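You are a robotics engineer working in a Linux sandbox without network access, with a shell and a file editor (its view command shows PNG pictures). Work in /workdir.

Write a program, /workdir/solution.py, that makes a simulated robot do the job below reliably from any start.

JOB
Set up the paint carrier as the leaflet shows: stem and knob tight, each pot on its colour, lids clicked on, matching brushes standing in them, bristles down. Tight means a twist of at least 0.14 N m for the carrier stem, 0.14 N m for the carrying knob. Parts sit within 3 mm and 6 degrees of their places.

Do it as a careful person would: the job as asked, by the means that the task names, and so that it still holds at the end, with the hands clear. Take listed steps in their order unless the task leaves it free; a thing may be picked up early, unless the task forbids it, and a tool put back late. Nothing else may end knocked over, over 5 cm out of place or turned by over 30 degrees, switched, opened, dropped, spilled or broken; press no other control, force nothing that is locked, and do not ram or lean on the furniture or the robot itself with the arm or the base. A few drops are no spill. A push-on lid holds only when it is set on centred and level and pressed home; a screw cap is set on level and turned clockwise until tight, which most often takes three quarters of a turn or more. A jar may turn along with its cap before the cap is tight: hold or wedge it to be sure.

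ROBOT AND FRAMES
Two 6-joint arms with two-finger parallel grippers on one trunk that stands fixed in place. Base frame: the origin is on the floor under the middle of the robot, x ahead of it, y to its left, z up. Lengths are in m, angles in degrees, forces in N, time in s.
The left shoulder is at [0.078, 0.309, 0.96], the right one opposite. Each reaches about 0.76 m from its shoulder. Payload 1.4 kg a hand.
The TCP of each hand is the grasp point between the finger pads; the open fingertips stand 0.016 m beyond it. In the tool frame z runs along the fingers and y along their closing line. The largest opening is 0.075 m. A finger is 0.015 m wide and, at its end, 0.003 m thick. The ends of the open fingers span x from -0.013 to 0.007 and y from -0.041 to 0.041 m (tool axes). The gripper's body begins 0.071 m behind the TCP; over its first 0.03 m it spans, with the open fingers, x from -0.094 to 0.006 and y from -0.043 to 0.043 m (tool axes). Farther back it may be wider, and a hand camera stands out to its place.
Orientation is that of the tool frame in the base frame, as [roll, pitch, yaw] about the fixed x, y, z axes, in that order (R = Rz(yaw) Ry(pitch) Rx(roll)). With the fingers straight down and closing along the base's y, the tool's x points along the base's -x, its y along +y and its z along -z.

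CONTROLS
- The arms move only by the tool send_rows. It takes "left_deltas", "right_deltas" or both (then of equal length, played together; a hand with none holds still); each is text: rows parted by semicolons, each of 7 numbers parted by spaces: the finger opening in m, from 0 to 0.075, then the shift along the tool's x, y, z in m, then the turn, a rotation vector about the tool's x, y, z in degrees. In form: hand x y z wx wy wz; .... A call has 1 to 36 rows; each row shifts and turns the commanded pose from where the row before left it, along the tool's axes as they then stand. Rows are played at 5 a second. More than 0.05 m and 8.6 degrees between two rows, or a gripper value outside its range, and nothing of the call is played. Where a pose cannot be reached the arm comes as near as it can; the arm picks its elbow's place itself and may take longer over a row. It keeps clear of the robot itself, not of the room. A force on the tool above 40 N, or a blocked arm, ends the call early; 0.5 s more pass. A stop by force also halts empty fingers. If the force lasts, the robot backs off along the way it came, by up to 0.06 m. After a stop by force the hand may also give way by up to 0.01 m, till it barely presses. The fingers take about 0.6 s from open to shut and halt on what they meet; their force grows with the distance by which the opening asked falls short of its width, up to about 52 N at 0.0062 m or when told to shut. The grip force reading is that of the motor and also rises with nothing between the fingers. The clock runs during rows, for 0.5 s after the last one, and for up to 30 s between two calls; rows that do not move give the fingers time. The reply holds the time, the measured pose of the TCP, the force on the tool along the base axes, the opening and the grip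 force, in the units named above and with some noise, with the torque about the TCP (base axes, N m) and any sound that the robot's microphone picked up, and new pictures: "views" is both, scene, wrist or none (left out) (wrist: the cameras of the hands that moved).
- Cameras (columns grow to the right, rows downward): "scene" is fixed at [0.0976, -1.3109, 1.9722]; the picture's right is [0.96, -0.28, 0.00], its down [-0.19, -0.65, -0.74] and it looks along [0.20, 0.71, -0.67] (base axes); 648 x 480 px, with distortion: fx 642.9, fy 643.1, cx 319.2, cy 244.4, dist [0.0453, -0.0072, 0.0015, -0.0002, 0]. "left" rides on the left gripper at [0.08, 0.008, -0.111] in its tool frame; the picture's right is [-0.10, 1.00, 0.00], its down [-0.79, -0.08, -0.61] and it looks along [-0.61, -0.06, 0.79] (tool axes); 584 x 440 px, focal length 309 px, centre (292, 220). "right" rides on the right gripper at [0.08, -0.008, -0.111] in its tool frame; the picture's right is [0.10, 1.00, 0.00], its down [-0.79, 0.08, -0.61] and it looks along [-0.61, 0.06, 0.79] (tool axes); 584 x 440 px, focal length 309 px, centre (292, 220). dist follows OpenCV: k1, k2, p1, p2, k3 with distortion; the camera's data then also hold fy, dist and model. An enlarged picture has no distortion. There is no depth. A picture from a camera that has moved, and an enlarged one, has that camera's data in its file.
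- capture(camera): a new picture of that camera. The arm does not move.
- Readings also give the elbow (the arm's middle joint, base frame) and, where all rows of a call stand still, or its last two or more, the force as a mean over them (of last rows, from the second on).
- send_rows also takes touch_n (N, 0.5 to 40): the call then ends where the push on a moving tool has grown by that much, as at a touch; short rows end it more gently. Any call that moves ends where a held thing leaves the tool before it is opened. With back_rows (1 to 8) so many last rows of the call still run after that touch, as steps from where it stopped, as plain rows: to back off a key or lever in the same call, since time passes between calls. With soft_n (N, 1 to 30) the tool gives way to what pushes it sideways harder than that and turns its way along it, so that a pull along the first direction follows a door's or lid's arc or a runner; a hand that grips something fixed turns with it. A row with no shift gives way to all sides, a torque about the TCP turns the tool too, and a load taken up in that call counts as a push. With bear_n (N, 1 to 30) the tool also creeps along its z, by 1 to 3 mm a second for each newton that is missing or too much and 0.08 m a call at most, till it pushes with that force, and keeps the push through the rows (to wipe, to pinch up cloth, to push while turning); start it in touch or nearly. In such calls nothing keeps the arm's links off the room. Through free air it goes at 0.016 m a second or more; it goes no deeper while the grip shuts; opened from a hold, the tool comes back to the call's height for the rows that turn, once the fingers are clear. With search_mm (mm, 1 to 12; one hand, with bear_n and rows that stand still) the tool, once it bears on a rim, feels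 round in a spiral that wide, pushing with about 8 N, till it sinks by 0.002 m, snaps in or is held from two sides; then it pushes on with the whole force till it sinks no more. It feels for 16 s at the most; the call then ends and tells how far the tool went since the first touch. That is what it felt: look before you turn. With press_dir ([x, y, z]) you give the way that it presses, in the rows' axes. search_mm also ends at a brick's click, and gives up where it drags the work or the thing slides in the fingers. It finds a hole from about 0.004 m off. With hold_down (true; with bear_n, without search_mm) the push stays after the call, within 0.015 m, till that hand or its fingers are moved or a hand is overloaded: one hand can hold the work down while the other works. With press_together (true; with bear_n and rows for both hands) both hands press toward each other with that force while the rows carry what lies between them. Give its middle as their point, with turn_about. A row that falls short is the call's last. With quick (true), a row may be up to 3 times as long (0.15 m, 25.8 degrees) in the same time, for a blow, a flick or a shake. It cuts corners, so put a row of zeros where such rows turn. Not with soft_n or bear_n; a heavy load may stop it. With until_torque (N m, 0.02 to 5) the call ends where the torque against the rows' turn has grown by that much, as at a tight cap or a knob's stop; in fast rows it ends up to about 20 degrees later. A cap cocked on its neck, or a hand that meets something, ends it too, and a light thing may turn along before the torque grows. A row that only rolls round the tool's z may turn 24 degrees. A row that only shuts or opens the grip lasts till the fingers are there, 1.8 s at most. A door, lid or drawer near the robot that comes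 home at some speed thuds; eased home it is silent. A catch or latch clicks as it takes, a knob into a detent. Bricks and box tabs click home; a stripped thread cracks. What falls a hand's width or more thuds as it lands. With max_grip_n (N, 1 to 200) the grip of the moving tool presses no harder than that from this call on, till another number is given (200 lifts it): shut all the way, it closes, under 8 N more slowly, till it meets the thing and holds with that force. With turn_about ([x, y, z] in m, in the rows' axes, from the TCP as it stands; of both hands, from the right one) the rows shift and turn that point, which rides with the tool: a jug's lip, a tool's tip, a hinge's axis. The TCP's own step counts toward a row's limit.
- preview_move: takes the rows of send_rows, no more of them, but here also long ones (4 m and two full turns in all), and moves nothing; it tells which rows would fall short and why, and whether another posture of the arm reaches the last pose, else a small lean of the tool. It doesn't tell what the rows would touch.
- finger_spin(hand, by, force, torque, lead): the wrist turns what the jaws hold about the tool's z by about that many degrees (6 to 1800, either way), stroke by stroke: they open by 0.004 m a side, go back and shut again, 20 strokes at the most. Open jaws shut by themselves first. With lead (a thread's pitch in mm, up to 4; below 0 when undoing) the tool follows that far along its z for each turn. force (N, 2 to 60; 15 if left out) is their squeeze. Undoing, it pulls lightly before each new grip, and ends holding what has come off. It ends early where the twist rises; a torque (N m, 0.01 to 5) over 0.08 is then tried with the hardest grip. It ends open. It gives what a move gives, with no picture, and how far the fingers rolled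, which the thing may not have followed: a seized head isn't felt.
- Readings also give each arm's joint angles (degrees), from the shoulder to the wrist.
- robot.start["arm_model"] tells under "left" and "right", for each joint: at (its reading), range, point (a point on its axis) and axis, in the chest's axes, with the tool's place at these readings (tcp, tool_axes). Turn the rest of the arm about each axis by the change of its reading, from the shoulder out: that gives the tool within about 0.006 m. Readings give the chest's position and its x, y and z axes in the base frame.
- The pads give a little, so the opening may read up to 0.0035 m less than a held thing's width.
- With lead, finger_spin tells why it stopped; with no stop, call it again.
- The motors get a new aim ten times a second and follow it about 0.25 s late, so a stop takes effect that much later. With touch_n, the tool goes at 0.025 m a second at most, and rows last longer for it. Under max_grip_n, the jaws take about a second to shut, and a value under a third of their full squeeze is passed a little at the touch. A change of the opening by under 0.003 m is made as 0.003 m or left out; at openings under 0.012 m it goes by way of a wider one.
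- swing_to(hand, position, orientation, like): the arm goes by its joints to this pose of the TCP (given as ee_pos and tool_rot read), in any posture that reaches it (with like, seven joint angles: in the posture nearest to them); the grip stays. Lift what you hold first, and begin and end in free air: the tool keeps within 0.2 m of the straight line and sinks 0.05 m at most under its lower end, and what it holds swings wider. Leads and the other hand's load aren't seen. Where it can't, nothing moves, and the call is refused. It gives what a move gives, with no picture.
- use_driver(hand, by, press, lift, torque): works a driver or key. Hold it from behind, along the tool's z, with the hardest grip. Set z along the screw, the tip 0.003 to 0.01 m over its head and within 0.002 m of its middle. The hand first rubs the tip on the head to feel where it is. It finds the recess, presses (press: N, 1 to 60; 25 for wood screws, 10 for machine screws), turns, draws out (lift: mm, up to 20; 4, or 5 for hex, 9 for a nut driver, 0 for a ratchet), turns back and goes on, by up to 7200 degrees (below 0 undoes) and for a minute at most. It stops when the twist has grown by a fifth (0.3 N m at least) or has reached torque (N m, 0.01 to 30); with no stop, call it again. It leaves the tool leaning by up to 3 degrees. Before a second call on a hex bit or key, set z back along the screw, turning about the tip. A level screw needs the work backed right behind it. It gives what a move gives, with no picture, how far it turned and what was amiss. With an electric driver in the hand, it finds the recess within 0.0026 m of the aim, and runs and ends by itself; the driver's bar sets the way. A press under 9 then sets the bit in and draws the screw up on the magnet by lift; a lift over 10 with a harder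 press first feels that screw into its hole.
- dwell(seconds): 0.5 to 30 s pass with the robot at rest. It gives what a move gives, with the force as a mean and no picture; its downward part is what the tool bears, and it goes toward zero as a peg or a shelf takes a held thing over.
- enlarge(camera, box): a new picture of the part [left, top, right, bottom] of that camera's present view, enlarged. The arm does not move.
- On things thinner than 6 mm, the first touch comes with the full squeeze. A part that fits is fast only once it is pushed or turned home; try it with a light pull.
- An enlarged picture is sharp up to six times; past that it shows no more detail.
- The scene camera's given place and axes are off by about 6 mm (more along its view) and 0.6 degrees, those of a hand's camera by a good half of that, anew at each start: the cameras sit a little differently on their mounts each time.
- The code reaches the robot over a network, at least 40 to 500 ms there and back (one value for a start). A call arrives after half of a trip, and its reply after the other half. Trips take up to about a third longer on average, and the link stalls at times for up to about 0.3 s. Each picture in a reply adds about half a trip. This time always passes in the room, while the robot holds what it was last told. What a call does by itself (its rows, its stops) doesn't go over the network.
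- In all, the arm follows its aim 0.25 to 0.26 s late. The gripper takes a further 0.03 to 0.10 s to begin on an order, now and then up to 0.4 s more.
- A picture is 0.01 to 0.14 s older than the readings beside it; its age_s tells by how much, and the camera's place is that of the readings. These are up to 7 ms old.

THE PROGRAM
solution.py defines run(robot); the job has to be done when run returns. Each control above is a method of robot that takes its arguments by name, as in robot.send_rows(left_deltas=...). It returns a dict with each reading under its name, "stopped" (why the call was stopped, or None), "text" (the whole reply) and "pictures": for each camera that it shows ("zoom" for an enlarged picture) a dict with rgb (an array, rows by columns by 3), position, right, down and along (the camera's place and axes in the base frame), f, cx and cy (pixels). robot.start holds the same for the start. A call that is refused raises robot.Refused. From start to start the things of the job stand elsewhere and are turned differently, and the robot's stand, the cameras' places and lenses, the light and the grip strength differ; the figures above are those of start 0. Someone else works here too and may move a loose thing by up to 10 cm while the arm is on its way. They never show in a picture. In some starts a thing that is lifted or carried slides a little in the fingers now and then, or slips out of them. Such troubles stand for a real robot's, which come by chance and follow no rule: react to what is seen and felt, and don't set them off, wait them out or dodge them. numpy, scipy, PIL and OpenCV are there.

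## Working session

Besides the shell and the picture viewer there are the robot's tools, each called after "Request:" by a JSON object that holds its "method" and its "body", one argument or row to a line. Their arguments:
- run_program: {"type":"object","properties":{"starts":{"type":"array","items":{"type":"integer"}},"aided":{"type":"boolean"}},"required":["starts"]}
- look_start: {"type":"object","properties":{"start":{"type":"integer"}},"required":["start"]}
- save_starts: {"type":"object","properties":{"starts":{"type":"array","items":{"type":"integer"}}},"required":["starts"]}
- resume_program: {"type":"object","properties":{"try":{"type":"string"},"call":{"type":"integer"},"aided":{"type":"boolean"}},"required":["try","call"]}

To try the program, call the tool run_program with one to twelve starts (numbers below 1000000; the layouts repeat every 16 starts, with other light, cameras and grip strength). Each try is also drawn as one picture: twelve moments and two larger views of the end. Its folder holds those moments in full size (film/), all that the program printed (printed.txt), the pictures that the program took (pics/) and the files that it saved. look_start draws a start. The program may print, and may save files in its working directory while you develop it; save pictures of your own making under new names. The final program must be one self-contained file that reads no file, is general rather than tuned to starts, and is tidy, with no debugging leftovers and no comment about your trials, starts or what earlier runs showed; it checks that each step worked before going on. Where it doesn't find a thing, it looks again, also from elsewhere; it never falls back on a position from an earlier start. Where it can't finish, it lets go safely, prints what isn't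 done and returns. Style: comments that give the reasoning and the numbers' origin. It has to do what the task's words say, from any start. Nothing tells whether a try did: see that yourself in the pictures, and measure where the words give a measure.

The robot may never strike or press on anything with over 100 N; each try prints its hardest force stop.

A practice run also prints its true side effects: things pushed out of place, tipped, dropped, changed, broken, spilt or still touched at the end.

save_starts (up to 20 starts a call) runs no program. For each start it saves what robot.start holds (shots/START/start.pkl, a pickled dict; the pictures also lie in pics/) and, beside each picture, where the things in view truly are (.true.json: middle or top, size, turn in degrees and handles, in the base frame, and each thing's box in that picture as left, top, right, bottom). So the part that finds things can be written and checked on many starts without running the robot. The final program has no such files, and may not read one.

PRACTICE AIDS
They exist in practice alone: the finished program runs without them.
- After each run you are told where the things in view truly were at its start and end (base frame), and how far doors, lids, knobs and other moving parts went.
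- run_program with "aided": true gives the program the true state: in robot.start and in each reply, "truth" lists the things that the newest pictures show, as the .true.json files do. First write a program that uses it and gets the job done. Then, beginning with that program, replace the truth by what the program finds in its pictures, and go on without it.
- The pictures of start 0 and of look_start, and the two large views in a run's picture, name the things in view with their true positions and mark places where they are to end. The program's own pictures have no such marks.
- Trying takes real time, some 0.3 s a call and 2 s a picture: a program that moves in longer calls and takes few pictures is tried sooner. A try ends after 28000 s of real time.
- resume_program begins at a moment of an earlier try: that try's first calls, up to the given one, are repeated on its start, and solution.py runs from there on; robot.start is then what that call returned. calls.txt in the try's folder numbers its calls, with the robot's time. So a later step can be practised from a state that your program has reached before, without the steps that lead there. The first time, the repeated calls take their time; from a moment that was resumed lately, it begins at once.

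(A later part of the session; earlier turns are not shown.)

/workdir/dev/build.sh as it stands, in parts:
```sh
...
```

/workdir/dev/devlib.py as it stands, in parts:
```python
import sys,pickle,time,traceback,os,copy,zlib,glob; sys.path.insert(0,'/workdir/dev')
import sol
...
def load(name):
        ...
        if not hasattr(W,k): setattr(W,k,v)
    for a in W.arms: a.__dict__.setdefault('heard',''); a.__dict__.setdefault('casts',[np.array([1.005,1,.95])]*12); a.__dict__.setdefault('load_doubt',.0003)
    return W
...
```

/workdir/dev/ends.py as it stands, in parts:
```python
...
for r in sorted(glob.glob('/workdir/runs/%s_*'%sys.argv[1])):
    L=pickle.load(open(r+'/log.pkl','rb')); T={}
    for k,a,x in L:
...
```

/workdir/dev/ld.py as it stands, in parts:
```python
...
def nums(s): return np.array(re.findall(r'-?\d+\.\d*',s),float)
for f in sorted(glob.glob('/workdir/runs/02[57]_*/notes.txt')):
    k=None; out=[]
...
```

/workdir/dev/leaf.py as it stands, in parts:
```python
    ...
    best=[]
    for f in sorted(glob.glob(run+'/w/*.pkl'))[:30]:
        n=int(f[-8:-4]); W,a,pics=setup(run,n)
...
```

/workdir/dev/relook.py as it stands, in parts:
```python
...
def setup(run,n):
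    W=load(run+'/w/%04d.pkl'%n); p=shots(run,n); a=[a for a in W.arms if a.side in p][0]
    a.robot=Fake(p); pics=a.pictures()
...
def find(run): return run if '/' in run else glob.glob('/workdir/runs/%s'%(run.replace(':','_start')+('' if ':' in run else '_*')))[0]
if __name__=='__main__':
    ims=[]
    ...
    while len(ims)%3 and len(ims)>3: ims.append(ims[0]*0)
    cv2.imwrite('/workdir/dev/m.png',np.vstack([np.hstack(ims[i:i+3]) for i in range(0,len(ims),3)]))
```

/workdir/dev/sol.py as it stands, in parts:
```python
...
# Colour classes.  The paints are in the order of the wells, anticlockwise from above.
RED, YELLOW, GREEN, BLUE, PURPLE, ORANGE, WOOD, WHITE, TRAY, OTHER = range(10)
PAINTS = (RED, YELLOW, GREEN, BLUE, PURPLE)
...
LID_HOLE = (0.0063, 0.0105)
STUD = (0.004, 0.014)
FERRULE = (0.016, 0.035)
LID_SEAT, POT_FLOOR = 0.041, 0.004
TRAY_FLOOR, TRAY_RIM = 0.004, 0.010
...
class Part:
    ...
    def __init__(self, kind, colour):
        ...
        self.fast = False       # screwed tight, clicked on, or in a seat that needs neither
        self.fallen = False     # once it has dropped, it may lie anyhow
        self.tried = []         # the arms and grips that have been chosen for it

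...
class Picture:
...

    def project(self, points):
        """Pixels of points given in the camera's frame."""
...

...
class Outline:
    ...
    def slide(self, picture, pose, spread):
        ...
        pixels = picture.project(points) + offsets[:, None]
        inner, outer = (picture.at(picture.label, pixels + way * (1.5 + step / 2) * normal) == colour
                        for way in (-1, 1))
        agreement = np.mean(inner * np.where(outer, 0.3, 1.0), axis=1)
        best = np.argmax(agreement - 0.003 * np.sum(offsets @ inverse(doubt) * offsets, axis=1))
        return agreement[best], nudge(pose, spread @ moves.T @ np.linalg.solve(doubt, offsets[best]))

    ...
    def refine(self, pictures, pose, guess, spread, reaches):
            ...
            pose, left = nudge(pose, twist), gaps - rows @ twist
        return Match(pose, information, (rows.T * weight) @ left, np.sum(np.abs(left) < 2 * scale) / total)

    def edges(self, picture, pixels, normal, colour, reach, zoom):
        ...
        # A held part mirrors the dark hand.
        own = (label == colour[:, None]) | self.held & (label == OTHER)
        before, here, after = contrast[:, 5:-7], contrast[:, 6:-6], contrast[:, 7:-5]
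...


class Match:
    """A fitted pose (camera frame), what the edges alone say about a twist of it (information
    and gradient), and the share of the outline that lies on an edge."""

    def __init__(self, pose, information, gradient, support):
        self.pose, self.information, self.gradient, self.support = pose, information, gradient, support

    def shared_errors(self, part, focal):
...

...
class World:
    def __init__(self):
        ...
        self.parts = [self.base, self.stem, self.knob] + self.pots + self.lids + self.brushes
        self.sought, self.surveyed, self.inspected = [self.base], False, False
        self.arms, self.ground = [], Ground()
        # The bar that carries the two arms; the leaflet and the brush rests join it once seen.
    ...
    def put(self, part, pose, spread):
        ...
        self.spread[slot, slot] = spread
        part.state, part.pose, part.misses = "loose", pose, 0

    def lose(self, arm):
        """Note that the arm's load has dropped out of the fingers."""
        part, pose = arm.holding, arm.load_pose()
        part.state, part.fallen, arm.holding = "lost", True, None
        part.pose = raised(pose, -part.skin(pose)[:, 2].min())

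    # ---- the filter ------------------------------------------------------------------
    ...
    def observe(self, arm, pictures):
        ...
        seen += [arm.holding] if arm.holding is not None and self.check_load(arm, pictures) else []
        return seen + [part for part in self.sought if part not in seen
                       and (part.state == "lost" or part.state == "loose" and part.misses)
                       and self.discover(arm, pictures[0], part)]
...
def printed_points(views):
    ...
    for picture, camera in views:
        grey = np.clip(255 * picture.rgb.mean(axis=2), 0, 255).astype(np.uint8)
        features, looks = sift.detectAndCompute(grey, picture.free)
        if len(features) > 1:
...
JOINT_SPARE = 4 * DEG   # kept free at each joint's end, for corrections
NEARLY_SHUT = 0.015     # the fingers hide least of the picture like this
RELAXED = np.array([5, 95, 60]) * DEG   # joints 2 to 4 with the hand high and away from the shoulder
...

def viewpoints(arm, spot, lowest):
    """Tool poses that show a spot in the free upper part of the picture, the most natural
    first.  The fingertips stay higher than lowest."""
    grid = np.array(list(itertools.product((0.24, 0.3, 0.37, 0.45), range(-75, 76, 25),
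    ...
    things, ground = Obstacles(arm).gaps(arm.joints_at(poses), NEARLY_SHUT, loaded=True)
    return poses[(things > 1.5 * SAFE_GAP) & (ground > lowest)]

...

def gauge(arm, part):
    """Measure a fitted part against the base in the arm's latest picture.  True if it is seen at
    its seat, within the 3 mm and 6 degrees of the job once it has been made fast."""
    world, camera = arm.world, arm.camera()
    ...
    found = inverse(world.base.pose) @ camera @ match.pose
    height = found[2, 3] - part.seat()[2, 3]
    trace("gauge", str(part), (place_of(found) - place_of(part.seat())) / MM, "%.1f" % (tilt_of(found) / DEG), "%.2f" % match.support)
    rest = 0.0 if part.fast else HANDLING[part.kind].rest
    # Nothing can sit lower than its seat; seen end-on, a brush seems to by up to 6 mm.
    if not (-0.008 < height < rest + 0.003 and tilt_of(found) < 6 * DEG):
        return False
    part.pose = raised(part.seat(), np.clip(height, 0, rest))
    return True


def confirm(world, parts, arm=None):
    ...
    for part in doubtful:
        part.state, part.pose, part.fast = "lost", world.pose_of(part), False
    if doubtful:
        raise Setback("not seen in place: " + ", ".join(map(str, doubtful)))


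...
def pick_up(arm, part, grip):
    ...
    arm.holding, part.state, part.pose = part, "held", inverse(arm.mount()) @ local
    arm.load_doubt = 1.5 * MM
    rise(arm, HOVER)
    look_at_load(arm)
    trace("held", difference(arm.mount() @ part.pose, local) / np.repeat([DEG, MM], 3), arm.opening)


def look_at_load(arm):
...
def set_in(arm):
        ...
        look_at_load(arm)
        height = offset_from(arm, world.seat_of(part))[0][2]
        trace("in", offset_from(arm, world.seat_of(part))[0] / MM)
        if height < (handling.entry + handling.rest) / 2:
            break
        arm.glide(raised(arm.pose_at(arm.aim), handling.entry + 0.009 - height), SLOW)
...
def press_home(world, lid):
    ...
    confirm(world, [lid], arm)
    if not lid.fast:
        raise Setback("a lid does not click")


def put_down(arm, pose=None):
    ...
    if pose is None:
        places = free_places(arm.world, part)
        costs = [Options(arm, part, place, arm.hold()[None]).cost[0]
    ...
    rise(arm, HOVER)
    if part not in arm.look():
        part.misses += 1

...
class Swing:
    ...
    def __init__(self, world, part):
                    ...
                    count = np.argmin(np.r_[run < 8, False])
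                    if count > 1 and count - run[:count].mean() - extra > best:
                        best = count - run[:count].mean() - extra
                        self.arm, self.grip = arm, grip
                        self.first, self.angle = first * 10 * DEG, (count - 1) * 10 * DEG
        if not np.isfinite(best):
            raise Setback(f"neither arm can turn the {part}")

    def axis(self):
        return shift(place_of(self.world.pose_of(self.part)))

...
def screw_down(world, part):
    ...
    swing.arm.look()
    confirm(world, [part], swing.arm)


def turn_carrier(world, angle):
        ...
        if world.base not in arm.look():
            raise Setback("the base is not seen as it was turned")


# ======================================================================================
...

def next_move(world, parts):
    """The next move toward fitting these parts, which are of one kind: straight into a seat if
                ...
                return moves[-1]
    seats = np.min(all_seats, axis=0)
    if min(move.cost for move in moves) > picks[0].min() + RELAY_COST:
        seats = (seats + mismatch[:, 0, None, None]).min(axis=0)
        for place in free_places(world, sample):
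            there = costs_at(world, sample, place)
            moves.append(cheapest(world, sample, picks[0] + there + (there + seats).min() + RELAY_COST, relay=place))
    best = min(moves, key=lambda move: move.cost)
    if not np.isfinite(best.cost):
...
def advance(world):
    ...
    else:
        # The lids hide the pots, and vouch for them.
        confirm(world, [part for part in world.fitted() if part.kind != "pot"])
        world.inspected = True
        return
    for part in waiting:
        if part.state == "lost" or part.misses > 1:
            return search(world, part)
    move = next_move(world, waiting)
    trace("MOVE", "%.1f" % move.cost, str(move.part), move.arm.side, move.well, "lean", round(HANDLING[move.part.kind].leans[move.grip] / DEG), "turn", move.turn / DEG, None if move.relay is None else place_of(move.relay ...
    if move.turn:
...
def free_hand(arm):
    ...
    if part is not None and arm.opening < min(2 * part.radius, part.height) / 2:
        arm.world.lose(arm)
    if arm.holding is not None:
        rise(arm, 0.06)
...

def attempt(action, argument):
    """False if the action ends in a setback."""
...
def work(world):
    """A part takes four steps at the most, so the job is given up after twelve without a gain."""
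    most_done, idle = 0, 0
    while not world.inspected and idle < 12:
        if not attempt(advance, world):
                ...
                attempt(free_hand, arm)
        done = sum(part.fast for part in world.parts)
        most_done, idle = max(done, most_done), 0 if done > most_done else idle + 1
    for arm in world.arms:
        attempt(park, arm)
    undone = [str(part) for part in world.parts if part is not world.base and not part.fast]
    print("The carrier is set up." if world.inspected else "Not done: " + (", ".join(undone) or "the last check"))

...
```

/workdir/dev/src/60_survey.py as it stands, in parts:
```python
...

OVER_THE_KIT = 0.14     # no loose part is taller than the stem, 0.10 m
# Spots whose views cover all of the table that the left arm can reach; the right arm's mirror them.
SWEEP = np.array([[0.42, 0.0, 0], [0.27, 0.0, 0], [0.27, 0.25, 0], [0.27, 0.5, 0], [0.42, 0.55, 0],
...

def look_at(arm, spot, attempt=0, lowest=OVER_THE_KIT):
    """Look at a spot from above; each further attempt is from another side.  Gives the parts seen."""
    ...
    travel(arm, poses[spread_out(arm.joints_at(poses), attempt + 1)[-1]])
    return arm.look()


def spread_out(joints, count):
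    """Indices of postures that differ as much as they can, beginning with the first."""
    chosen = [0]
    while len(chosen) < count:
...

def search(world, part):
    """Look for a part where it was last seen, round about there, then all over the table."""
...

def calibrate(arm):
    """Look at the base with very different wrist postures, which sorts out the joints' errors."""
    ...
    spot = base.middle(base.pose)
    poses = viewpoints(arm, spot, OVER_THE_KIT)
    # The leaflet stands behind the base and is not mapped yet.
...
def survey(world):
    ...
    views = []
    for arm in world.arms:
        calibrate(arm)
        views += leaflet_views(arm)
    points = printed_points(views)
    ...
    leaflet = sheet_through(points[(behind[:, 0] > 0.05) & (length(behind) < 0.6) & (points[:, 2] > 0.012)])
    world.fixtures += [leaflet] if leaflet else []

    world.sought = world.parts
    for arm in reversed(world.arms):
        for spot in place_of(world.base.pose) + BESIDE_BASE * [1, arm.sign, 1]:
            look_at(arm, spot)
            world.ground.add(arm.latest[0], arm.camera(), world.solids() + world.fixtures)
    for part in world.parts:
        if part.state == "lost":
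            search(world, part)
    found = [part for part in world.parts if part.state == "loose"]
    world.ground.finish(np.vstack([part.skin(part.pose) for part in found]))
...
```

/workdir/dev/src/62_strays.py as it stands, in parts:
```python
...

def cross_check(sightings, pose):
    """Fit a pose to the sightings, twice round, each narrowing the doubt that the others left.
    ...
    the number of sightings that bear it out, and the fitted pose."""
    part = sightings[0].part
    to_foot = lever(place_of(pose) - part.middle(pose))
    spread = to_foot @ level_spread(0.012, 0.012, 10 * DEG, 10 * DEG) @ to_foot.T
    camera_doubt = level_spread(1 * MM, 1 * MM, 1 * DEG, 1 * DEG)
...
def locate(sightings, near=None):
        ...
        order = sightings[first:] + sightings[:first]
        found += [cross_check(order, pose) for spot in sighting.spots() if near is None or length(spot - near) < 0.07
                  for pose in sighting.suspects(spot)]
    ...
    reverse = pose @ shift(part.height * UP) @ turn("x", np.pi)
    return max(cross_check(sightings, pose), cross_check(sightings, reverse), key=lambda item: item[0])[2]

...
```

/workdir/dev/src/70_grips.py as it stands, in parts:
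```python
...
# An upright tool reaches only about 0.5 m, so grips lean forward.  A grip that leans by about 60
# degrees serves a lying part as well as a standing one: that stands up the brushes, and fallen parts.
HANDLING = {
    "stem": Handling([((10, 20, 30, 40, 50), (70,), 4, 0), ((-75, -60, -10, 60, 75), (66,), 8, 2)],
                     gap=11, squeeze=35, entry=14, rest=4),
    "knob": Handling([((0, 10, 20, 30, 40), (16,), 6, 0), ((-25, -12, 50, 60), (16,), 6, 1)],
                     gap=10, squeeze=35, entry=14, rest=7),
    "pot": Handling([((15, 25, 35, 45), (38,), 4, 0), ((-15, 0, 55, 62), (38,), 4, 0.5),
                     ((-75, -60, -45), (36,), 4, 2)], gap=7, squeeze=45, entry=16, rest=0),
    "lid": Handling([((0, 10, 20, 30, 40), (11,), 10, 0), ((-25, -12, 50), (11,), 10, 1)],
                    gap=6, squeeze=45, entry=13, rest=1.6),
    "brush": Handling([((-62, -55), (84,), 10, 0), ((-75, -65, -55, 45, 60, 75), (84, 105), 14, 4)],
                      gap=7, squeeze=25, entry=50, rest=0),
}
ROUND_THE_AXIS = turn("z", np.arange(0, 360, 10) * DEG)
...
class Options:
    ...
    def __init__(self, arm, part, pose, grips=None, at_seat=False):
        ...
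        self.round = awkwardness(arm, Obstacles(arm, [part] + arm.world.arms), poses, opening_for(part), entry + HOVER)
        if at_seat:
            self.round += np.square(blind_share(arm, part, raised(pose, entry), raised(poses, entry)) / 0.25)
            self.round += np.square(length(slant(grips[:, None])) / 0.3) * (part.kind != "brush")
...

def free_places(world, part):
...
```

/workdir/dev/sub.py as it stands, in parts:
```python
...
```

```bash
cd /workdir; python3 - <<'E'
import sys,re; sys.path.insert(0,'/workdir/dev')
from sub import sub
sub('20','''RED, YELLOW, GREEN, BLUE, PURPLE, ORANGE, WOOD, WHITE, TRAY, OTHER = range(10)''','''RED, YELLOW, GREEN, BLUE, PURPLE, ORANGE, WOOD, WHITE, TRAY, OTHER, ANY = range(11)''',
'''STUD = (0.004, 0.014)
''','''STUD = (0.004, 0.014)
UNDERSIDE = {"stem": [(0.0045, 0.0)], "knob": [(0.0045, 0.0)], "lid": [(0.025, 0.0), (0.0063, 0.002)]}
''',
'''        self.fallen = False     # once it has dropped, it may lie anyhow
''','''        self.searches = 0       # how often it had to be looked for
''','''    def project(self, points):''','''    def grey(self):
        return np.clip(230 * self.rgb.mean(axis=2), 0, 255).astype(np.uint8)

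    def project(self, points):''',
'''        own = (label == colour[:, None]) | self.held & (label == OTHER)''','''        own = (label == colour[:, None]) | (colour[:, None] == ANY) | self.held & (label == OTHER)''',
'''        inner, outer = (picture.at(picture.label, pixels + way * (1.5 + step / 2) * normal) == colour
                        for way in (-1, 1))
        agreement = np.mean(inner * np.where(outer, 0.3, 1.0), axis=1)
''','''        sides = np.array([pixels + way * (1.5 + step / 2) * normal for way in (-1, 1)])
        inner, outer = picture.at(picture.label, sides) == colour
        # In front of its own colour, a part shows only by its brightness.
        contrast = np.ptp(picture.at(picture.rgb[..., 1], sides), axis=0)
        agreement = np.mean(inner * np.where(outer, np.clip(10 * contrast, 0.3, 0.8), 1.0), axis=1)
''',
'''np.sum(np.abs(left) < 2 * scale) / total)''','''np.sum(np.abs(left) < 2 * scale) / total, total)''',
'''    and gradient), and the share of the outline that lies on an edge."""

    def __init__(self, pose, information, gradient, support):
        self.pose, self.information, self.gradient, self.support = pose, information, gradient, support
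''','''    and gradient), the share of the outline's points that lie on an edge, and their count."""

    def __init__(self, pose, information, gradient, support, count):
        self.pose, self.information, self.gradient = pose, information, gradient
        self.support, self.count = support, count
''')
sub('35','''        grey = np.clip(255 * picture.rgb.mean(axis=2), 0, 255).astype(np.uint8)
        features, looks = sift.detectAndCompute(grey, picture.free)''','''        features, looks = sift.detectAndCompute(picture.grey(), picture.free)''')
sub('30','''        self.sought, self.surveyed, self.inspected = [self.base], False, False
''','''        self.sought = {self.base}       # if one of these is missing, each picture is searched for it
        self.surveyed = self.inspected = False
''',
'''        part.state, part.pose, part.misses = "loose", pose, 0
''','''        part.state, part.pose, part.misses, part.fast = "loose", pose, 0, False
''',
'''    def lose(self, arm):
        """Note that the arm's load has dropped out of the fingers."""
        part, pose = arm.holding, arm.load_pose()
        part.state, part.fallen, arm.holding = "lost", True, None
        part.pose = raised(pose, -part.skin(pose)[:, 2].min())
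''','''    def lose(self, part, pose):
        """Note that a part is somewhere near this pose, and no longer sure to be the right way up."""
        part.state, part.pose = "lost", pose
        self.sought.discard(part)
''',
'''        return seen + [part for part in self.sought if part not in seen
''','''        return seen + [part for part in self.parts if part in self.sought and part not in seen
''')
s=open('/workdir/dev/src/60_survey.py').read()
a=s.index('def look_at('); b=s.index('def spread_out'); s=s[:a]+'''def go_to_view(arm, spot, attempt=0):
    """Take the camera over a spot; each further attempt is from another side.  False if it cannot."""
    take_over(arm)
    poses = viewpoints(arm, spot)
    if len(poses):
        for pose in poses[spread_out(arm.joints_at(poses), attempt + 3)[attempt:]]:
            if route(arm, arm.joints_at(pose), arm.opening) is not None:
                travel(arm, pose)
                return True
    return False


def look_at(arm, spot, attempt=0):
    return arm.look() if go_to_view(arm, spot, attempt) else []


'''+s[b:]
a=s.index('def search('); b=s.index('def calibrate'); s=s[:a]+s[b:]
s=s.replace('''OVER_THE_KIT = 0.14     # no loose part is taller than the stem, 0.10 m
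''','').replace('viewpoints(arm, spot, OVER_THE_KIT)','viewpoints(arm, spot)')
open('/workdir/dev/src/60_survey.py','w').write(s)
sub('60','''    world.fixtures += [leaflet] if leaflet else []

    world.sought = world.parts
''','''    world.fixtures[1:] = [leaflet] if leaflet else []

    world.sought.update(world.parts)
''','''            look_at(arm, spot)
            world.ground.add(arm.latest[0], arm.camera(), world.solids() + world.fixtures)
    for part in world.parts:
        if part.state == "lost":
            search(world, part)
''','''            if go_to_view(arm, spot):
                arm.look()
                world.ground.add(arm.latest[0], arm.camera(), world.solids() + world.fixtures)
    for attempt, arm, spot in itertools.product(range(2), world.arms, SWEEP):
        if any(part.state == "lost" for part in world.parts):
            look_at(arm, spot * [1, arm.sign, 1], attempt)
''')
sub('50','''NEARLY_SHUT = 0.015 ''','''OVER_THE_KIT = 0.14     # no loose part is taller than the stem, 0.10 m
NEARLY_SHUT = 0.015 ''','def viewpoints(arm, spot, lowest):','def viewpoints(arm, spot):','The fingertips stay higher than lowest.','The fingertips stay over whatever has not been seen yet.','ground > lowest','ground > OVER_THE_KIT')

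sub('65','''def gauge(arm, part):''','''def in_place(world, part, pose):
    """Whether a part at this pose is at its seat within the 3 mm and 6 degrees of the job, less a
    degree for doubt.  Nothing can sit lower than its seat, though a brush seen end-on may seem to."""
    if part.kind == "lid" and part.well is None:
        return False
    found = inverse(world.seat_of(part)) @ pose
    offset = part.middle(found) - part.height / 2 * UP
    rest = 0.0 if part.fast else HANDLING[part.kind].rest
    return (length(offset[:2]) < 0.003 + rest / 2 and -0.008 < offset[2] < rest + 0.003
            and tilt_of(found) < (25 if part.kind == "knob" else 5) * DEG)


def gauge(arm, part):''',
'''  True if it is seen at
    its seat, within the 3 mm and 6 degrees of the job once it has been made fast."""''','''  True if it is in place."""''',
'''    height = found[2, 3] - part.seat()[2, 3]
''','',
'''    rest = 0.0 if part.fast else HANDLING[part.kind].rest
    # Nothing can sit lower than its seat; seen end-on, a brush seems to by up to 6 mm.
    if not (-0.008 < height < rest + 0.003 and tilt_of(found) < 6 * DEG):
        return False
    part.pose = raised(part.seat(), np.clip(height, 0, rest))
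    return True
''','''    if not in_place(world, part, camera @ match.pose):
        return False
    if not part.fast:
        part.pose = raised(part.seat(), np.clip(found[2, 3] - part.seat()[2, 3], 0, HANDLING[part.kind].rest))
    return True
''',
'''        part.state, part.pose, part.fast = "lost", world.pose_of(part), False
    if doubtful:
        raise Setback("not seen in place: " + ", ".join(map(str, doubtful)))
''','''        world.lose(part, world.pose_of(part))
    if doubtful:
        raise Setback("not seen in place: " + ", ".join(map(str, doubtful)))


def inspect(world):
    """The last check.  The lids hide the pots, and vouch for them.  One picture does not show
    a lean toward the camera, so the brushes are measured from several sides at once."""
    confirm(world, [world.stem, world.knob] + world.lids)
    views = sightings_of(world, world.brushes, place_of(world.base.pose) + 0.1 * UP, WELL_CIRCLE + 0.02)
    for brush, sightings in zip(world.brushes, views):
        _, votes, pose = cross_check(sightings, brush, world.pose_of(brush), 0.3)
        trace("inspect", str(brush), votes, (brush.middle(pose) - brush.middle(world.pose_of(brush))) / MM, "%.1f" % (tilt_of(pose) / DEG))
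        if votes < 2:
            confirm(world, [brush])
        elif not in_place(world, brush, pose):
            world.lose(brush, pose)
            raise Setback(f"the {brush} does not stand straight in its pot")
    world.inspected = True
''')
sub('62','''def cross_check(sightings, pose):''','''def cross_check(sightings, part, pose, doubt=1.0):''','''    part = sightings[0].part
    to_foot''','''    to_foot''','spread = to_foot @ level_spread(0.012','spread = doubt ** 2 * to_foot @ level_spread(0.012','cross_check(order, pose)','cross_check(order, part, pose)',
'''    return max(cross_check(sightings, pose), cross_check(sightings, reverse), key=lambda item: item[0])[2]''','''    return max((cross_check(sightings, part, either) for either in (pose, reverse)), key=lambda item: item[0])[2]''')

sub('70','''    "stem": Handling([((10, 20, 30, 40, 50), (70,), 4, 0), ((-75, -60, -10, 60, 75), (66,), 8, 2)],
                     gap=11, squeeze=35, entry=14, rest=4),
    "knob": Handling([((0, 10, 20, 30, 40), (16,), 6, 0), ((-25, -12, 50, 60), (16,), 6, 1)],
                     gap=10, squeeze=35, entry=14, rest=7),
    "pot": Handling([((15, 25, 35, 45), (38,), 4, 0), ((-15, 0, 55, 62), (38,), 4, 0.5),
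                     ((-75, -60, -45), (36,), 4, 2)], gap=7, squeeze=45, entry=16, rest=0),
    "lid": Handling([((0, 10, 20, 30, 40), (11,), 10, 0), ((-25, -12, 50), (11,), 10, 1)],
                    gap=6, squeeze=45, entry=13, rest=1.6),
    "brush": Handling([((-62, -55), (84,), 10, 0), ((-75, -65, -55, 45, 60, 75), (84, 105), 14, 4)],
                      gap=7, squeeze=25, entry=50, rest=0),
''','''    "stem": Handling([((10, 20, 30, 40, 50), (70,), 4, 0), ((-10, *SIDEWAYS), (30, 64), 8, 3)],
                     gap=11, squeeze=35, entry=14, rest=4),
    "knob": Handling([((0, 10, 20, 30, 40), (16,), 6, 0), ((-25, -12, 50, 60), (16,), 6, 1),
                      (SIDEWAYS, (15,), 9, 3)], gap=10, squeeze=35, entry=14, rest=7),
    "pot": Handling([((15, 25, 35, 45), (38,), 4, 0), ((-15, 0, 55, 62), (38,), 4, 0.5),
                     (SIDEWAYS, (18, 36), 6, 3)], gap=7, squeeze=45, entry=16, rest=0),
    "lid": Handling([((0, 10, 20, 30, 40), (11,), 10, 0), ((-25, -12, 50), (11,), 10, 1),
                     (SIDEWAYS, (5, 11), 12, 3)], gap=6, squeeze=45, entry=13, rest=1.6),
    "brush": Handling([((-62, -55), (84,), 10, 0), ((-75, -65, -55, 45, 60, 75, 100, 125), (84, 105), 14, 4)],
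                      gap=7, squeeze=25, entry=50, rest=0),
''','''# degrees serves a lying part as well as a standing one: that stands up the brushes, and fallen parts.
''','''# degrees serves a lying part as well as a standing one, which stands up the brushes.  Between -50
# and -20 degrees the camera would see a brush end-on.  The sideways grips are for fallen parts.
SIDEWAYS = [way * lean for way in (1, -1) for lean in (38, 50, 62, 75, 90, 110, 130, 142, 165)]
''','''        if at_seat:
            self.round += np.square(blind''','''        # The hand comes straight down, so a sloping closing line takes the lower finger's gap away.
        slope = np.abs(poses[..., 2, 1])
        self.round += np.where(slope < 0.35, np.square(slope / 0.15), np.inf)
        if at_seat:
            self.round += np.square(blind''')
s=open('/workdir/dev/src/70_grips.py').read()
s=s[:s.index('def free_places')]+'''def free_spots(world, part, room, spacing):
    """Spots, so many map cells apart, with this much level room round them and clear of all else."""
    ground = world.ground
    spots = ground.points.reshape(*ground.SHAPE, 3)[::spacing, ::spacing].reshape(-1, 3).copy()
    spots[:, 2] = ground.height(spots)
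    spots = spots[ground.even[ground.cell(spots)] > room + 0.005]
    for solid in world.solids([part]) + world.fixtures:
        spots = spots[solid.distance(spots + 0.01 * UP) > room + 0.02]
    return spots


def free_places(world, part, pose):
    """Poses in which a part, now at this pose, can be put down.  One grip turns it by a quarter
    turn at most, so a part that is upside down has to be laid on its side on the way."""
    places = [] if part.kind == "brush" else list(shift(free_spots(world, part, part.radius, 8)))
    if part.kind == "brush" or tilt_of(pose) > 45 * DEG:
        # The fingertips may reach past a brush, so that is let go a little over the ground.
        middles = free_spots(world, part, max(part.radius, part.height / 2), 12) + max(part.radius, 0.011) * UP
        for yaw in np.arange(0, 360, 90) * DEG:
            places += list(shift(middles) @ turn("z", yaw) @ turn("y", np.pi / 2) @ shift(-part.height / 2 * UP))
    return places
'''
open('/workdir/dev/src/70_grips.py','w').write(s)
sub('80','''    arm.load_doubt = 1.5 * MM
    rise(arm, HOVER)
''','''    arm.load_doubt = 1.5 * MM
    if part.kind == "brush" and length(offset_from(arm, arm.world.seat_of(part))[0]) < POT_MOUTH[0]:
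        # Leaning in its pot, it would jam in the lid.
        arm.settle(over(arm, arm.world.seat_of(part), 0.004), 0.001)
    rise(arm, HOVER)
''','''        height = offset_from(arm, world.seat_of(part))[0][2]
        trace("in", offset_from(arm, world.seat_of(part))[0] / MM)
        if height < (handling.entry + handling.rest) / 2:
''','''        (_, _, height), tilt = offset_from(arm, world.seat_of(part))
        trace("in", offset_from(arm, world.seat_of(part))[0] / MM, "%.1f" % (tilt / DEG))
        # Nothing squares a brush up once it is let go.
        if height < (handling.entry + handling.rest) / 2 and (part.kind != "brush" or tilt < 3.5 * DEG):
''','''    arm.look()
    confirm(world, [part], arm)


def push''','''    arm.look()
    confirm(world, [part], arm)
    part.tried.clear()


def push''','''    if not lid.fast:
        raise Setback("a lid does not click")''','''    if not lid.fast:
        world.put(lid, world.pose_of(lid), level_spread(0.002, 0.002, 0.0, 3 * DEG))
        raise Setback("a lid does not click, and has to be set on anew")''',
'places = free_places(arm.world, part)','places = free_places(arm.world, part, arm.load_pose())',
'''    if part not in arm.look():
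        part.misses += 1''','''    # On its side, a part may roll or tip.
    if part not in arm.look() or tilt_of(pose) > 45 * DEG:
        arm.world.lose(part, part.pose)''')
sub('85','''        for arm in world.arms:
            for grip, extra, costs in zip(handling.grips, handling.costs, Options(arm, part, self.axis(), at_seat=True).round):
''','''        for arm, extras in zip(world.arms, handling.costs + 2 * staleness(world, part)):
            for grip, costs in enumerate(Options(arm, part, self.axis(), at_seat=True).round):
''','''                    if count > 1 and count - run[:count].mean() - extra > best:
                        best = count - run[:count].mean() - extra
                        self.arm, self.grip = arm, grip
''','''                    if count > 1 and count - run[:count].mean() - extras[grip] > best:
                        best, chosen = count - run[:count].mean() - extras[grip], (arm, grip)
''','''            raise Setback(f"neither arm can turn the {part}")
''','''            raise Setback(f"neither arm can turn the {part}")
        part.tried.append(chosen)
        self.arm, self.grip = chosen[0], handling.grips[chosen[1]]
''','''    confirm(world, [part], swing.arm)
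''','''    confirm(world, [part], swing.arm)
    part.tried.clear()
''','''            raise Setback("the base is not seen as it was turned")
''','''            raise Setback("the base is not seen as it was turned")
    world.knob.tried.clear()
''')
sub('90','''    seats = np.min(all_seats, axis=0)
    if min(move.cost for move in moves) > picks[0].min() + RELAY_COST:
        seats = (seats + mismatch[:, 0, None, None]).min(axis=0)
        for place in free_places(world, sample):
            there = costs_at(world, sample, place)
            moves.append(cheapest(world, sample, picks[0] + there + (there + seats).min() + RELAY_COST, relay=place))
''','''    easiest = picks.min(axis=(1, 2)).argmin()
    if min(move.cost for move in moves) > picks[easiest].min() + RELAY_COST:
        seats = (np.min(all_seats, axis=0) + mismatch[:, easiest, None, None]).min(axis=0)
        moves += relays(world, parts[easiest], picks[easiest], seats)
''','''def next_move(''','''def relays(world, part, picks, seats):
    """The moves to a free place, each with the cost of the whole way to the seat, which may lead
    by two more such places.  picks and seats are the costs at the two ends, by arm and grip."""
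    places = free_places(world, part, part.pose)
    holds = np.reshape([costs_at(world, part, place) for place in places], (-1, *seats.shape))
    onward = seats
    for _ in range(3):
        by_place = holds + RELAY_COST + (holds + onward).min(axis=(1, 2), keepdims=True)
        onward = np.minimum(seats, by_place.min(axis=0, initial=np.inf))
    return [cheapest(world, part, picks + costs, relay=place) for place, costs in zip(places, by_place)]


def next_move(''','''        # The lids hide the pots, and vouch for them.
        confirm(world, [part for part in world.fitted() if part.kind != "pot"])
        world.inspected = True
        return
''','''        return inspect(world)
''','''    move = next_move(world, waiting)
''','''    # What has fallen on the carrier is in the others' way.
    on_carrier = [part for part in waiting
                  if length((part.middle(part.pose) - place_of(world.base.pose))[:2]) < world.base.radius]
    move = next_move(world, on_carrier or waiting)
''','''        arm.world.lose(arm)
''','''        arm.world.lose(part, raised(arm.load_pose(), -part.skin(arm.load_pose())[:, 2].min()))
        arm.holding = None
''','''    """A part takes four steps at the most, so the job is given up after twelve without a gain."""''','''    """A part that is upside down takes seven steps, so the job is given up after twenty without a gain."""''','idle < 12','idle < 20',
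'''        done = sum(part.fast for part in world.parts)
        most_done, idle = max(done, most_done), 0 if done > most_done else idle + 1
    for arm in world.arms:
        attempt(park, arm)
    undone = [str(part) for part in world.parts if part is not world.base and not part.fast]
''','''        done = [part for part in world.fitted() if part.fast]
        most_done, idle = max(len(done), most_done), 0 if len(done) > most_done else idle + 1
    for action, arm in itertools.product((empty_hand, park), world.arms):
        attempt(action, arm)
    undone = [str(part) for part in world.parts if part is not world.base and part not in done]
''','''def attempt(''','''def empty_hand(arm):
    """If no free place could be reached, lower the load till something bears it, and let go."""
    if arm.holding is not None:
        below = shift(place_of(arm.load_pose()) * [1, 1, 0])
        any(lower(arm, below, 0.0, 0.0) for _ in range(10))
        let_go(arm)


def attempt(''')
sub('../devlib','''    for a in W.arms: a.__dict__''','''    W.sought=set(W.sought)
    for a in W.arms: a.__dict__''')
E
sh dev/build.sh; cat > solution.py <<'E'
import sys; sys.path.insert(0,'/workdir/dev')
from devlib import *
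def main(robot):
    W=World(); W.arms=[Arm(robot,s,W) for s in ('right','left')]
    sol.advance(W); rng=np.random.default_rng(int(abs(robot.start['left_ee_pos'][0])*1e4))
    for p in [W.stem,W.knob]+W.pots[:3]+W.lids[:4]+W.brushes[3:]:
        try:
            if p.state!='loose' or p.misses>1: search(W,p)
            c=costs_at(W,p,p.pose); well=p.colour if p.colour in PAINTS else 0 if p.kind=='lid' else None
            c2=c+seat_costs(W,p,[well],0)[0]
            if not np.isfinite(c2).any(): continue
            m=cheapest(W,p,c2); pick_up(m.arm,p,HANDLING[p.kind].grips[m.grip]); p.well=well
            DROPS[p.kind]=[rng.uniform(.1,.8)]
            try: carry_over(m.arm)
            except Stopped: pass
            free_hand(m.arm); dump(W,'s/%04d.pkl'%(len(robot.log)-1))
            search(W,p); note('TRUTH',[(t['centre'],t['tilt']) for t in robot.log[-2][2].get('truth',[])+robot.log[-1][2].get('truth',[]) if all(w in t['name'] for w in str(p).split()) and length(np.array(t['centre'][:2])-p.middle(p.pose)[:2])<.05][:1])
        except Setback as e:
            note('SETBACK',e)
            for a in W.arms: attempt(free_hand,a)
    for a in W.arms: attempt(park,a)
    dump(W,'s/%04d.pkl'%(len(robot.log)-1))
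run=wrap_run(main)
E
```

```text
(no output)
```

```bash
cd /workdir; cat > dev/stray.py <<'E'
# stray.py RUN [kinds]: repeats locate() on the views after each emulated drop; draws crops
import sys,re; sys.path.insert(0,'/workdir/dev')
from devlib import *
from relook import *
def crop(S,pose,label,size=150):
    pic=S.pictures[-1]; T=inverse(S.camera)@pose; p=S.part
    c=pic.project(p.middle(T)); r=pic.f*(0.012+max(p.radius*1.2,p.height/2))/p.middle(T)[2]; k=size/(2*r)
    im=cv2.warpAffine(np.clip(pic.rgb[...,::-1]*255,0,255).astype(np.uint8),np.array([[k,0,size/2-k*c[0]],[0,k,size/2-k*c[1]]]),(size,size),flags=cv2.INTER_AREA)
    for u in ((pic.project(S.points(S.pictures[0],T)[0])-c)*k+size/2): cv2.circle(im,(int(u[0]*16),int(u[1]*16)),8,(255,0,255),-1,cv2.LINE_AA,4)
    cv2.putText(im,label,(2,11),0,.38,(0,0,255),1); return im
def sight(run,n,idx):
    W,a,pics=setup(run,n); W.parts[idx].state='lost'; W.sought.discard(W.parts[idx]); W.observe(a,pics); return Sighting(a,W.parts[idx])
def sheet(ims,per):
    while len(ims)%per: ims.append(ims[0]*0)
    cv2.imwrite('/workdir/dev/m.png',np.vstack([np.hstack(ims[i:i+per]) for i in range(0,len(ims),per)]))
if __name__=='__main__':
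  ims=[]
  for arg in sys.argv[1:]:
    run=find(arg); N=open(run+'/notes.txt').read().split('\n'); L=pickle.load(open(run+'/log.pkl','rb'))
    looks=[int(l.split()[3]) for l in N if '] look' in l]
    for l in N:
        if 'DROP' not in l: continue
        d=int(l.split()[0][1:]); W0=load(run+'/w/%04d.pkl'%max(n for n in looks if n<d)); idx=[p.state for p in W0.parts].index('held')
        ns=[n for n in looks if n>d][:3]; S=[sight(run,n,idx) for n in ns]; p=S[0].part; t=time.time()
        single=[locate([s]) for s in S[:1]]; t1=time.time()-t; pose=locate(S)
        tru=[] if pose is None else [(t['centre'],t['tilt']) for n in ns for t in L[n][2].get('truth',[]) if all(w in t['name'] for w in str(p).split()) and length(np.array(t['centre'][:2])-p.middle(pose)[:2])<.025][:1]
        print(ns[0],p,[len(list(s.spots())) for s in S],'%.0fs %.0fs'%(t1,time.time()-t),single[0] is not None,None if pose is None else (p.middle(pose)/MM).round(),None if pose is None else round(tilt_of(pose)/DEG),tru,flush=True)
        if pose is not None: ims+=[crop(s,pose,'%d'%n) for s,n in zip(S,ns)]
  sheet(ims,12)
E
(timeout 560 python3 dev/stray.py 028:1 028:101 > /tmp/s1.txt 2>&1; cp dev/m.png /tmp/m1.png) & 
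cat > dev/regress.py <<'E'
# old against new observe() on logged pictures
import sys,importlib.util; sys.path.insert(0,'/workdir/dev')
from devlib import *
from relook import *
sp=importlib.util.spec_from_file_location('old','/tmp/sol_old.py'); old=importlib.util.module_from_spec(sp); sp.loader.exec_module(old)
sol.trace=lambda *a:0
rng=np.random.default_rng(1); new=Outline.slide; tot=[0,0]
for run in sorted(glob.glob('/workdir/runs/02[57]_*')):
    fs=sorted(glob.glob(run+'/w/*.pkl'))
    for f in rng.choice(fs,min(len(fs),int(sys.argv[1])),replace=False):
        n=int(f[-8:-4]); R=[]
        for sl in (old.Outline.slide,new):
            Outline.slide=sl; W,a,pics=setup(run,n); seen=W.observe(a,pics); R.append({W.parts.index(p):p.pose for p in seen})
        tot=[t+len(r) for t,r in zip(tot,R)]
        d={str(W.parts[i]):round(length(W.parts[i].middle(R[0][i])-W.parts[i].middle(R[1][i]))/MM,1) for i in R[0] if i in R[1]}; d={k:v for k,v in d.items() if v>.8}
        if set(R[0])-set(R[1]) or d: print(run[-8:],n,'lost',[str(W.parts[i]) for i in set(R[0])-set(R[1])],d,flush=True)
print(tot)
E
timeout 560 python3 dev/regress.py 25 2>&1 | tail -20; wait; cat /tmp/s1.txt
```

```text
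7_start1 563 lost ['lid'] {}
_start24 70 lost [] {'lid': np.float64(3.5)}
7_start6 104 lost ['lid'] {}
[1060, 1059]
85 stem [7, 1, 5] 10s 28s True [436. 226.  46.] 2 []
106 knob [0, 0, 0] 0s 0s False None None []
128 red pot [2, 1, 1] 1s 4s True [565. 134.  30.] 2 [([0.563, 0.128, 0.771], 0)]
150 yellow pot [2, 1, 2] 2s 6s True [405. 175.  27.] 89 [([0.404, 0.17, 0.768], 90)]
171 green pot [2, 1, 2] 2s 5s True [456.  18.  25.] 1 [([0.453, 0.014, 0.767], 0)]
193 lid [6, 6, 9] 4s 22s True [356. 115.  14.] 12 [([0.354, 0.111, 0.757], 11)]
213 lid [6, 2, 5] 3s 16s True [355. 116.  17.] 12 [([0.354, 0.111, 0.757], 11)]
235 lid [7, 6, 6] 5s 21s True [355. 116.  17.] 11 [([0.354, 0.111, 0.757], 11)]
258 lid [12, 3, 5] 9s 27s True [567.  36.   6.] 176 [([0.562, 0.029, 0.748], 180)]
279 blue brush [2, 2, 2] 8s 29s True [ 389. -243.    3.] 91 [([0.384, -0.247, 0.746], 90)]
300 purple brush [1, 0, 1] 4s 11s True [ 511. -478.   10.] 89 [([0.504, -0.481, 0.75], 90)]
84 stem [6, 3, 10] 9s 48s True [478.  83.  70.] 180 []
106 knob [1, 1, 1] 0s 2s False [ 385. -331.   18.] 179 []
128 red pot [2, 0, 0] 1s 3s True [596. 124.  24.] 0 [([0.596, 0.124, 0.767], 0)]
150 yellow pot [1, 2, 1] 1s 4s True [478. -33.  54.] 1 [([0.482, -0.032, 0.795], 0)]
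171 green pot [1, 0, 1] 0s 2s False [396. 338.  28.] 90 [([0.401, 0.337, 0.768], 90)]
191 lid [9, 4, 6] 5s 20s True [421.  74.  34.] 1 [([0.425, 0.074, 0.776], 0)]
212 lid [15, 7, 6] 9s 32s True [322.  92.   6.] 177 [([0.327, 0.092, 0.748], 180)]
233 lid [10, 6, 12] 6s 28s True [422.  73.  35.] 1 [([0.425, 0.074, 0.776], 0)]
255 lid [15, 4, 11] 9s 30s True [409. -97.  23.] 44 [([0.413, -0.097, 0.765], 44)]
277 purple brush [1, 0, 1] 3s 8s True None None []
```

View /tmp/m1.png

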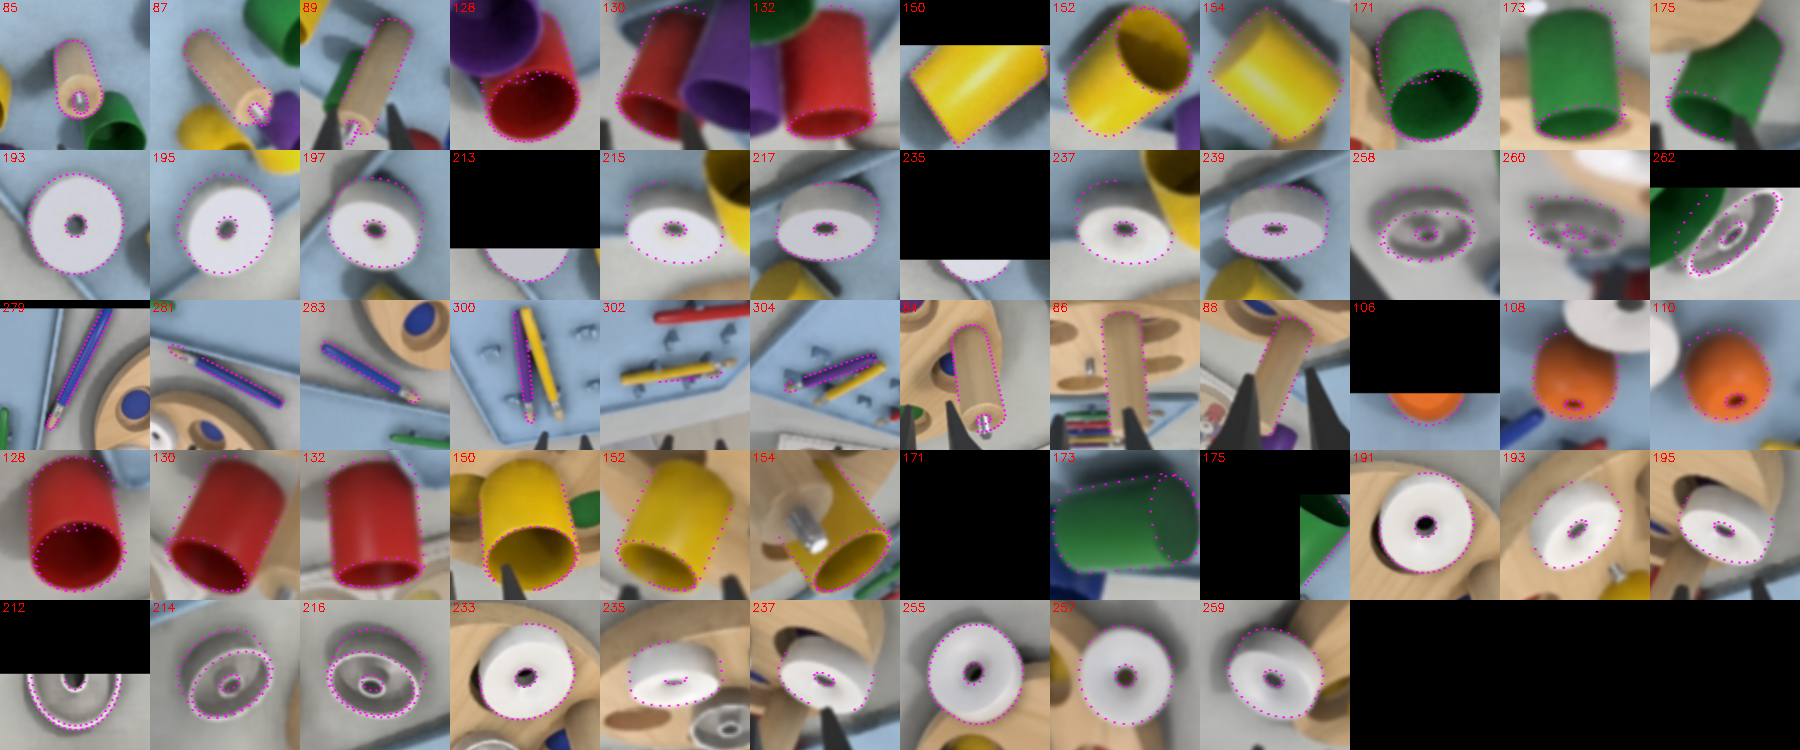

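```bash
cd /workdir; python3 - <<'E'
import sys,re; sys.path.insert(0,'/workdir/dev')
from sub import sub
sub('20','np.clip(10 * contrast, 0.3, 0.8)','np.clip(8 * contrast, 0.3, 0.6)')
sub('62','agreement > 0.4]','agreement > 0.33]')
E
sh dev/build.sh
```

```text
(no output)
```

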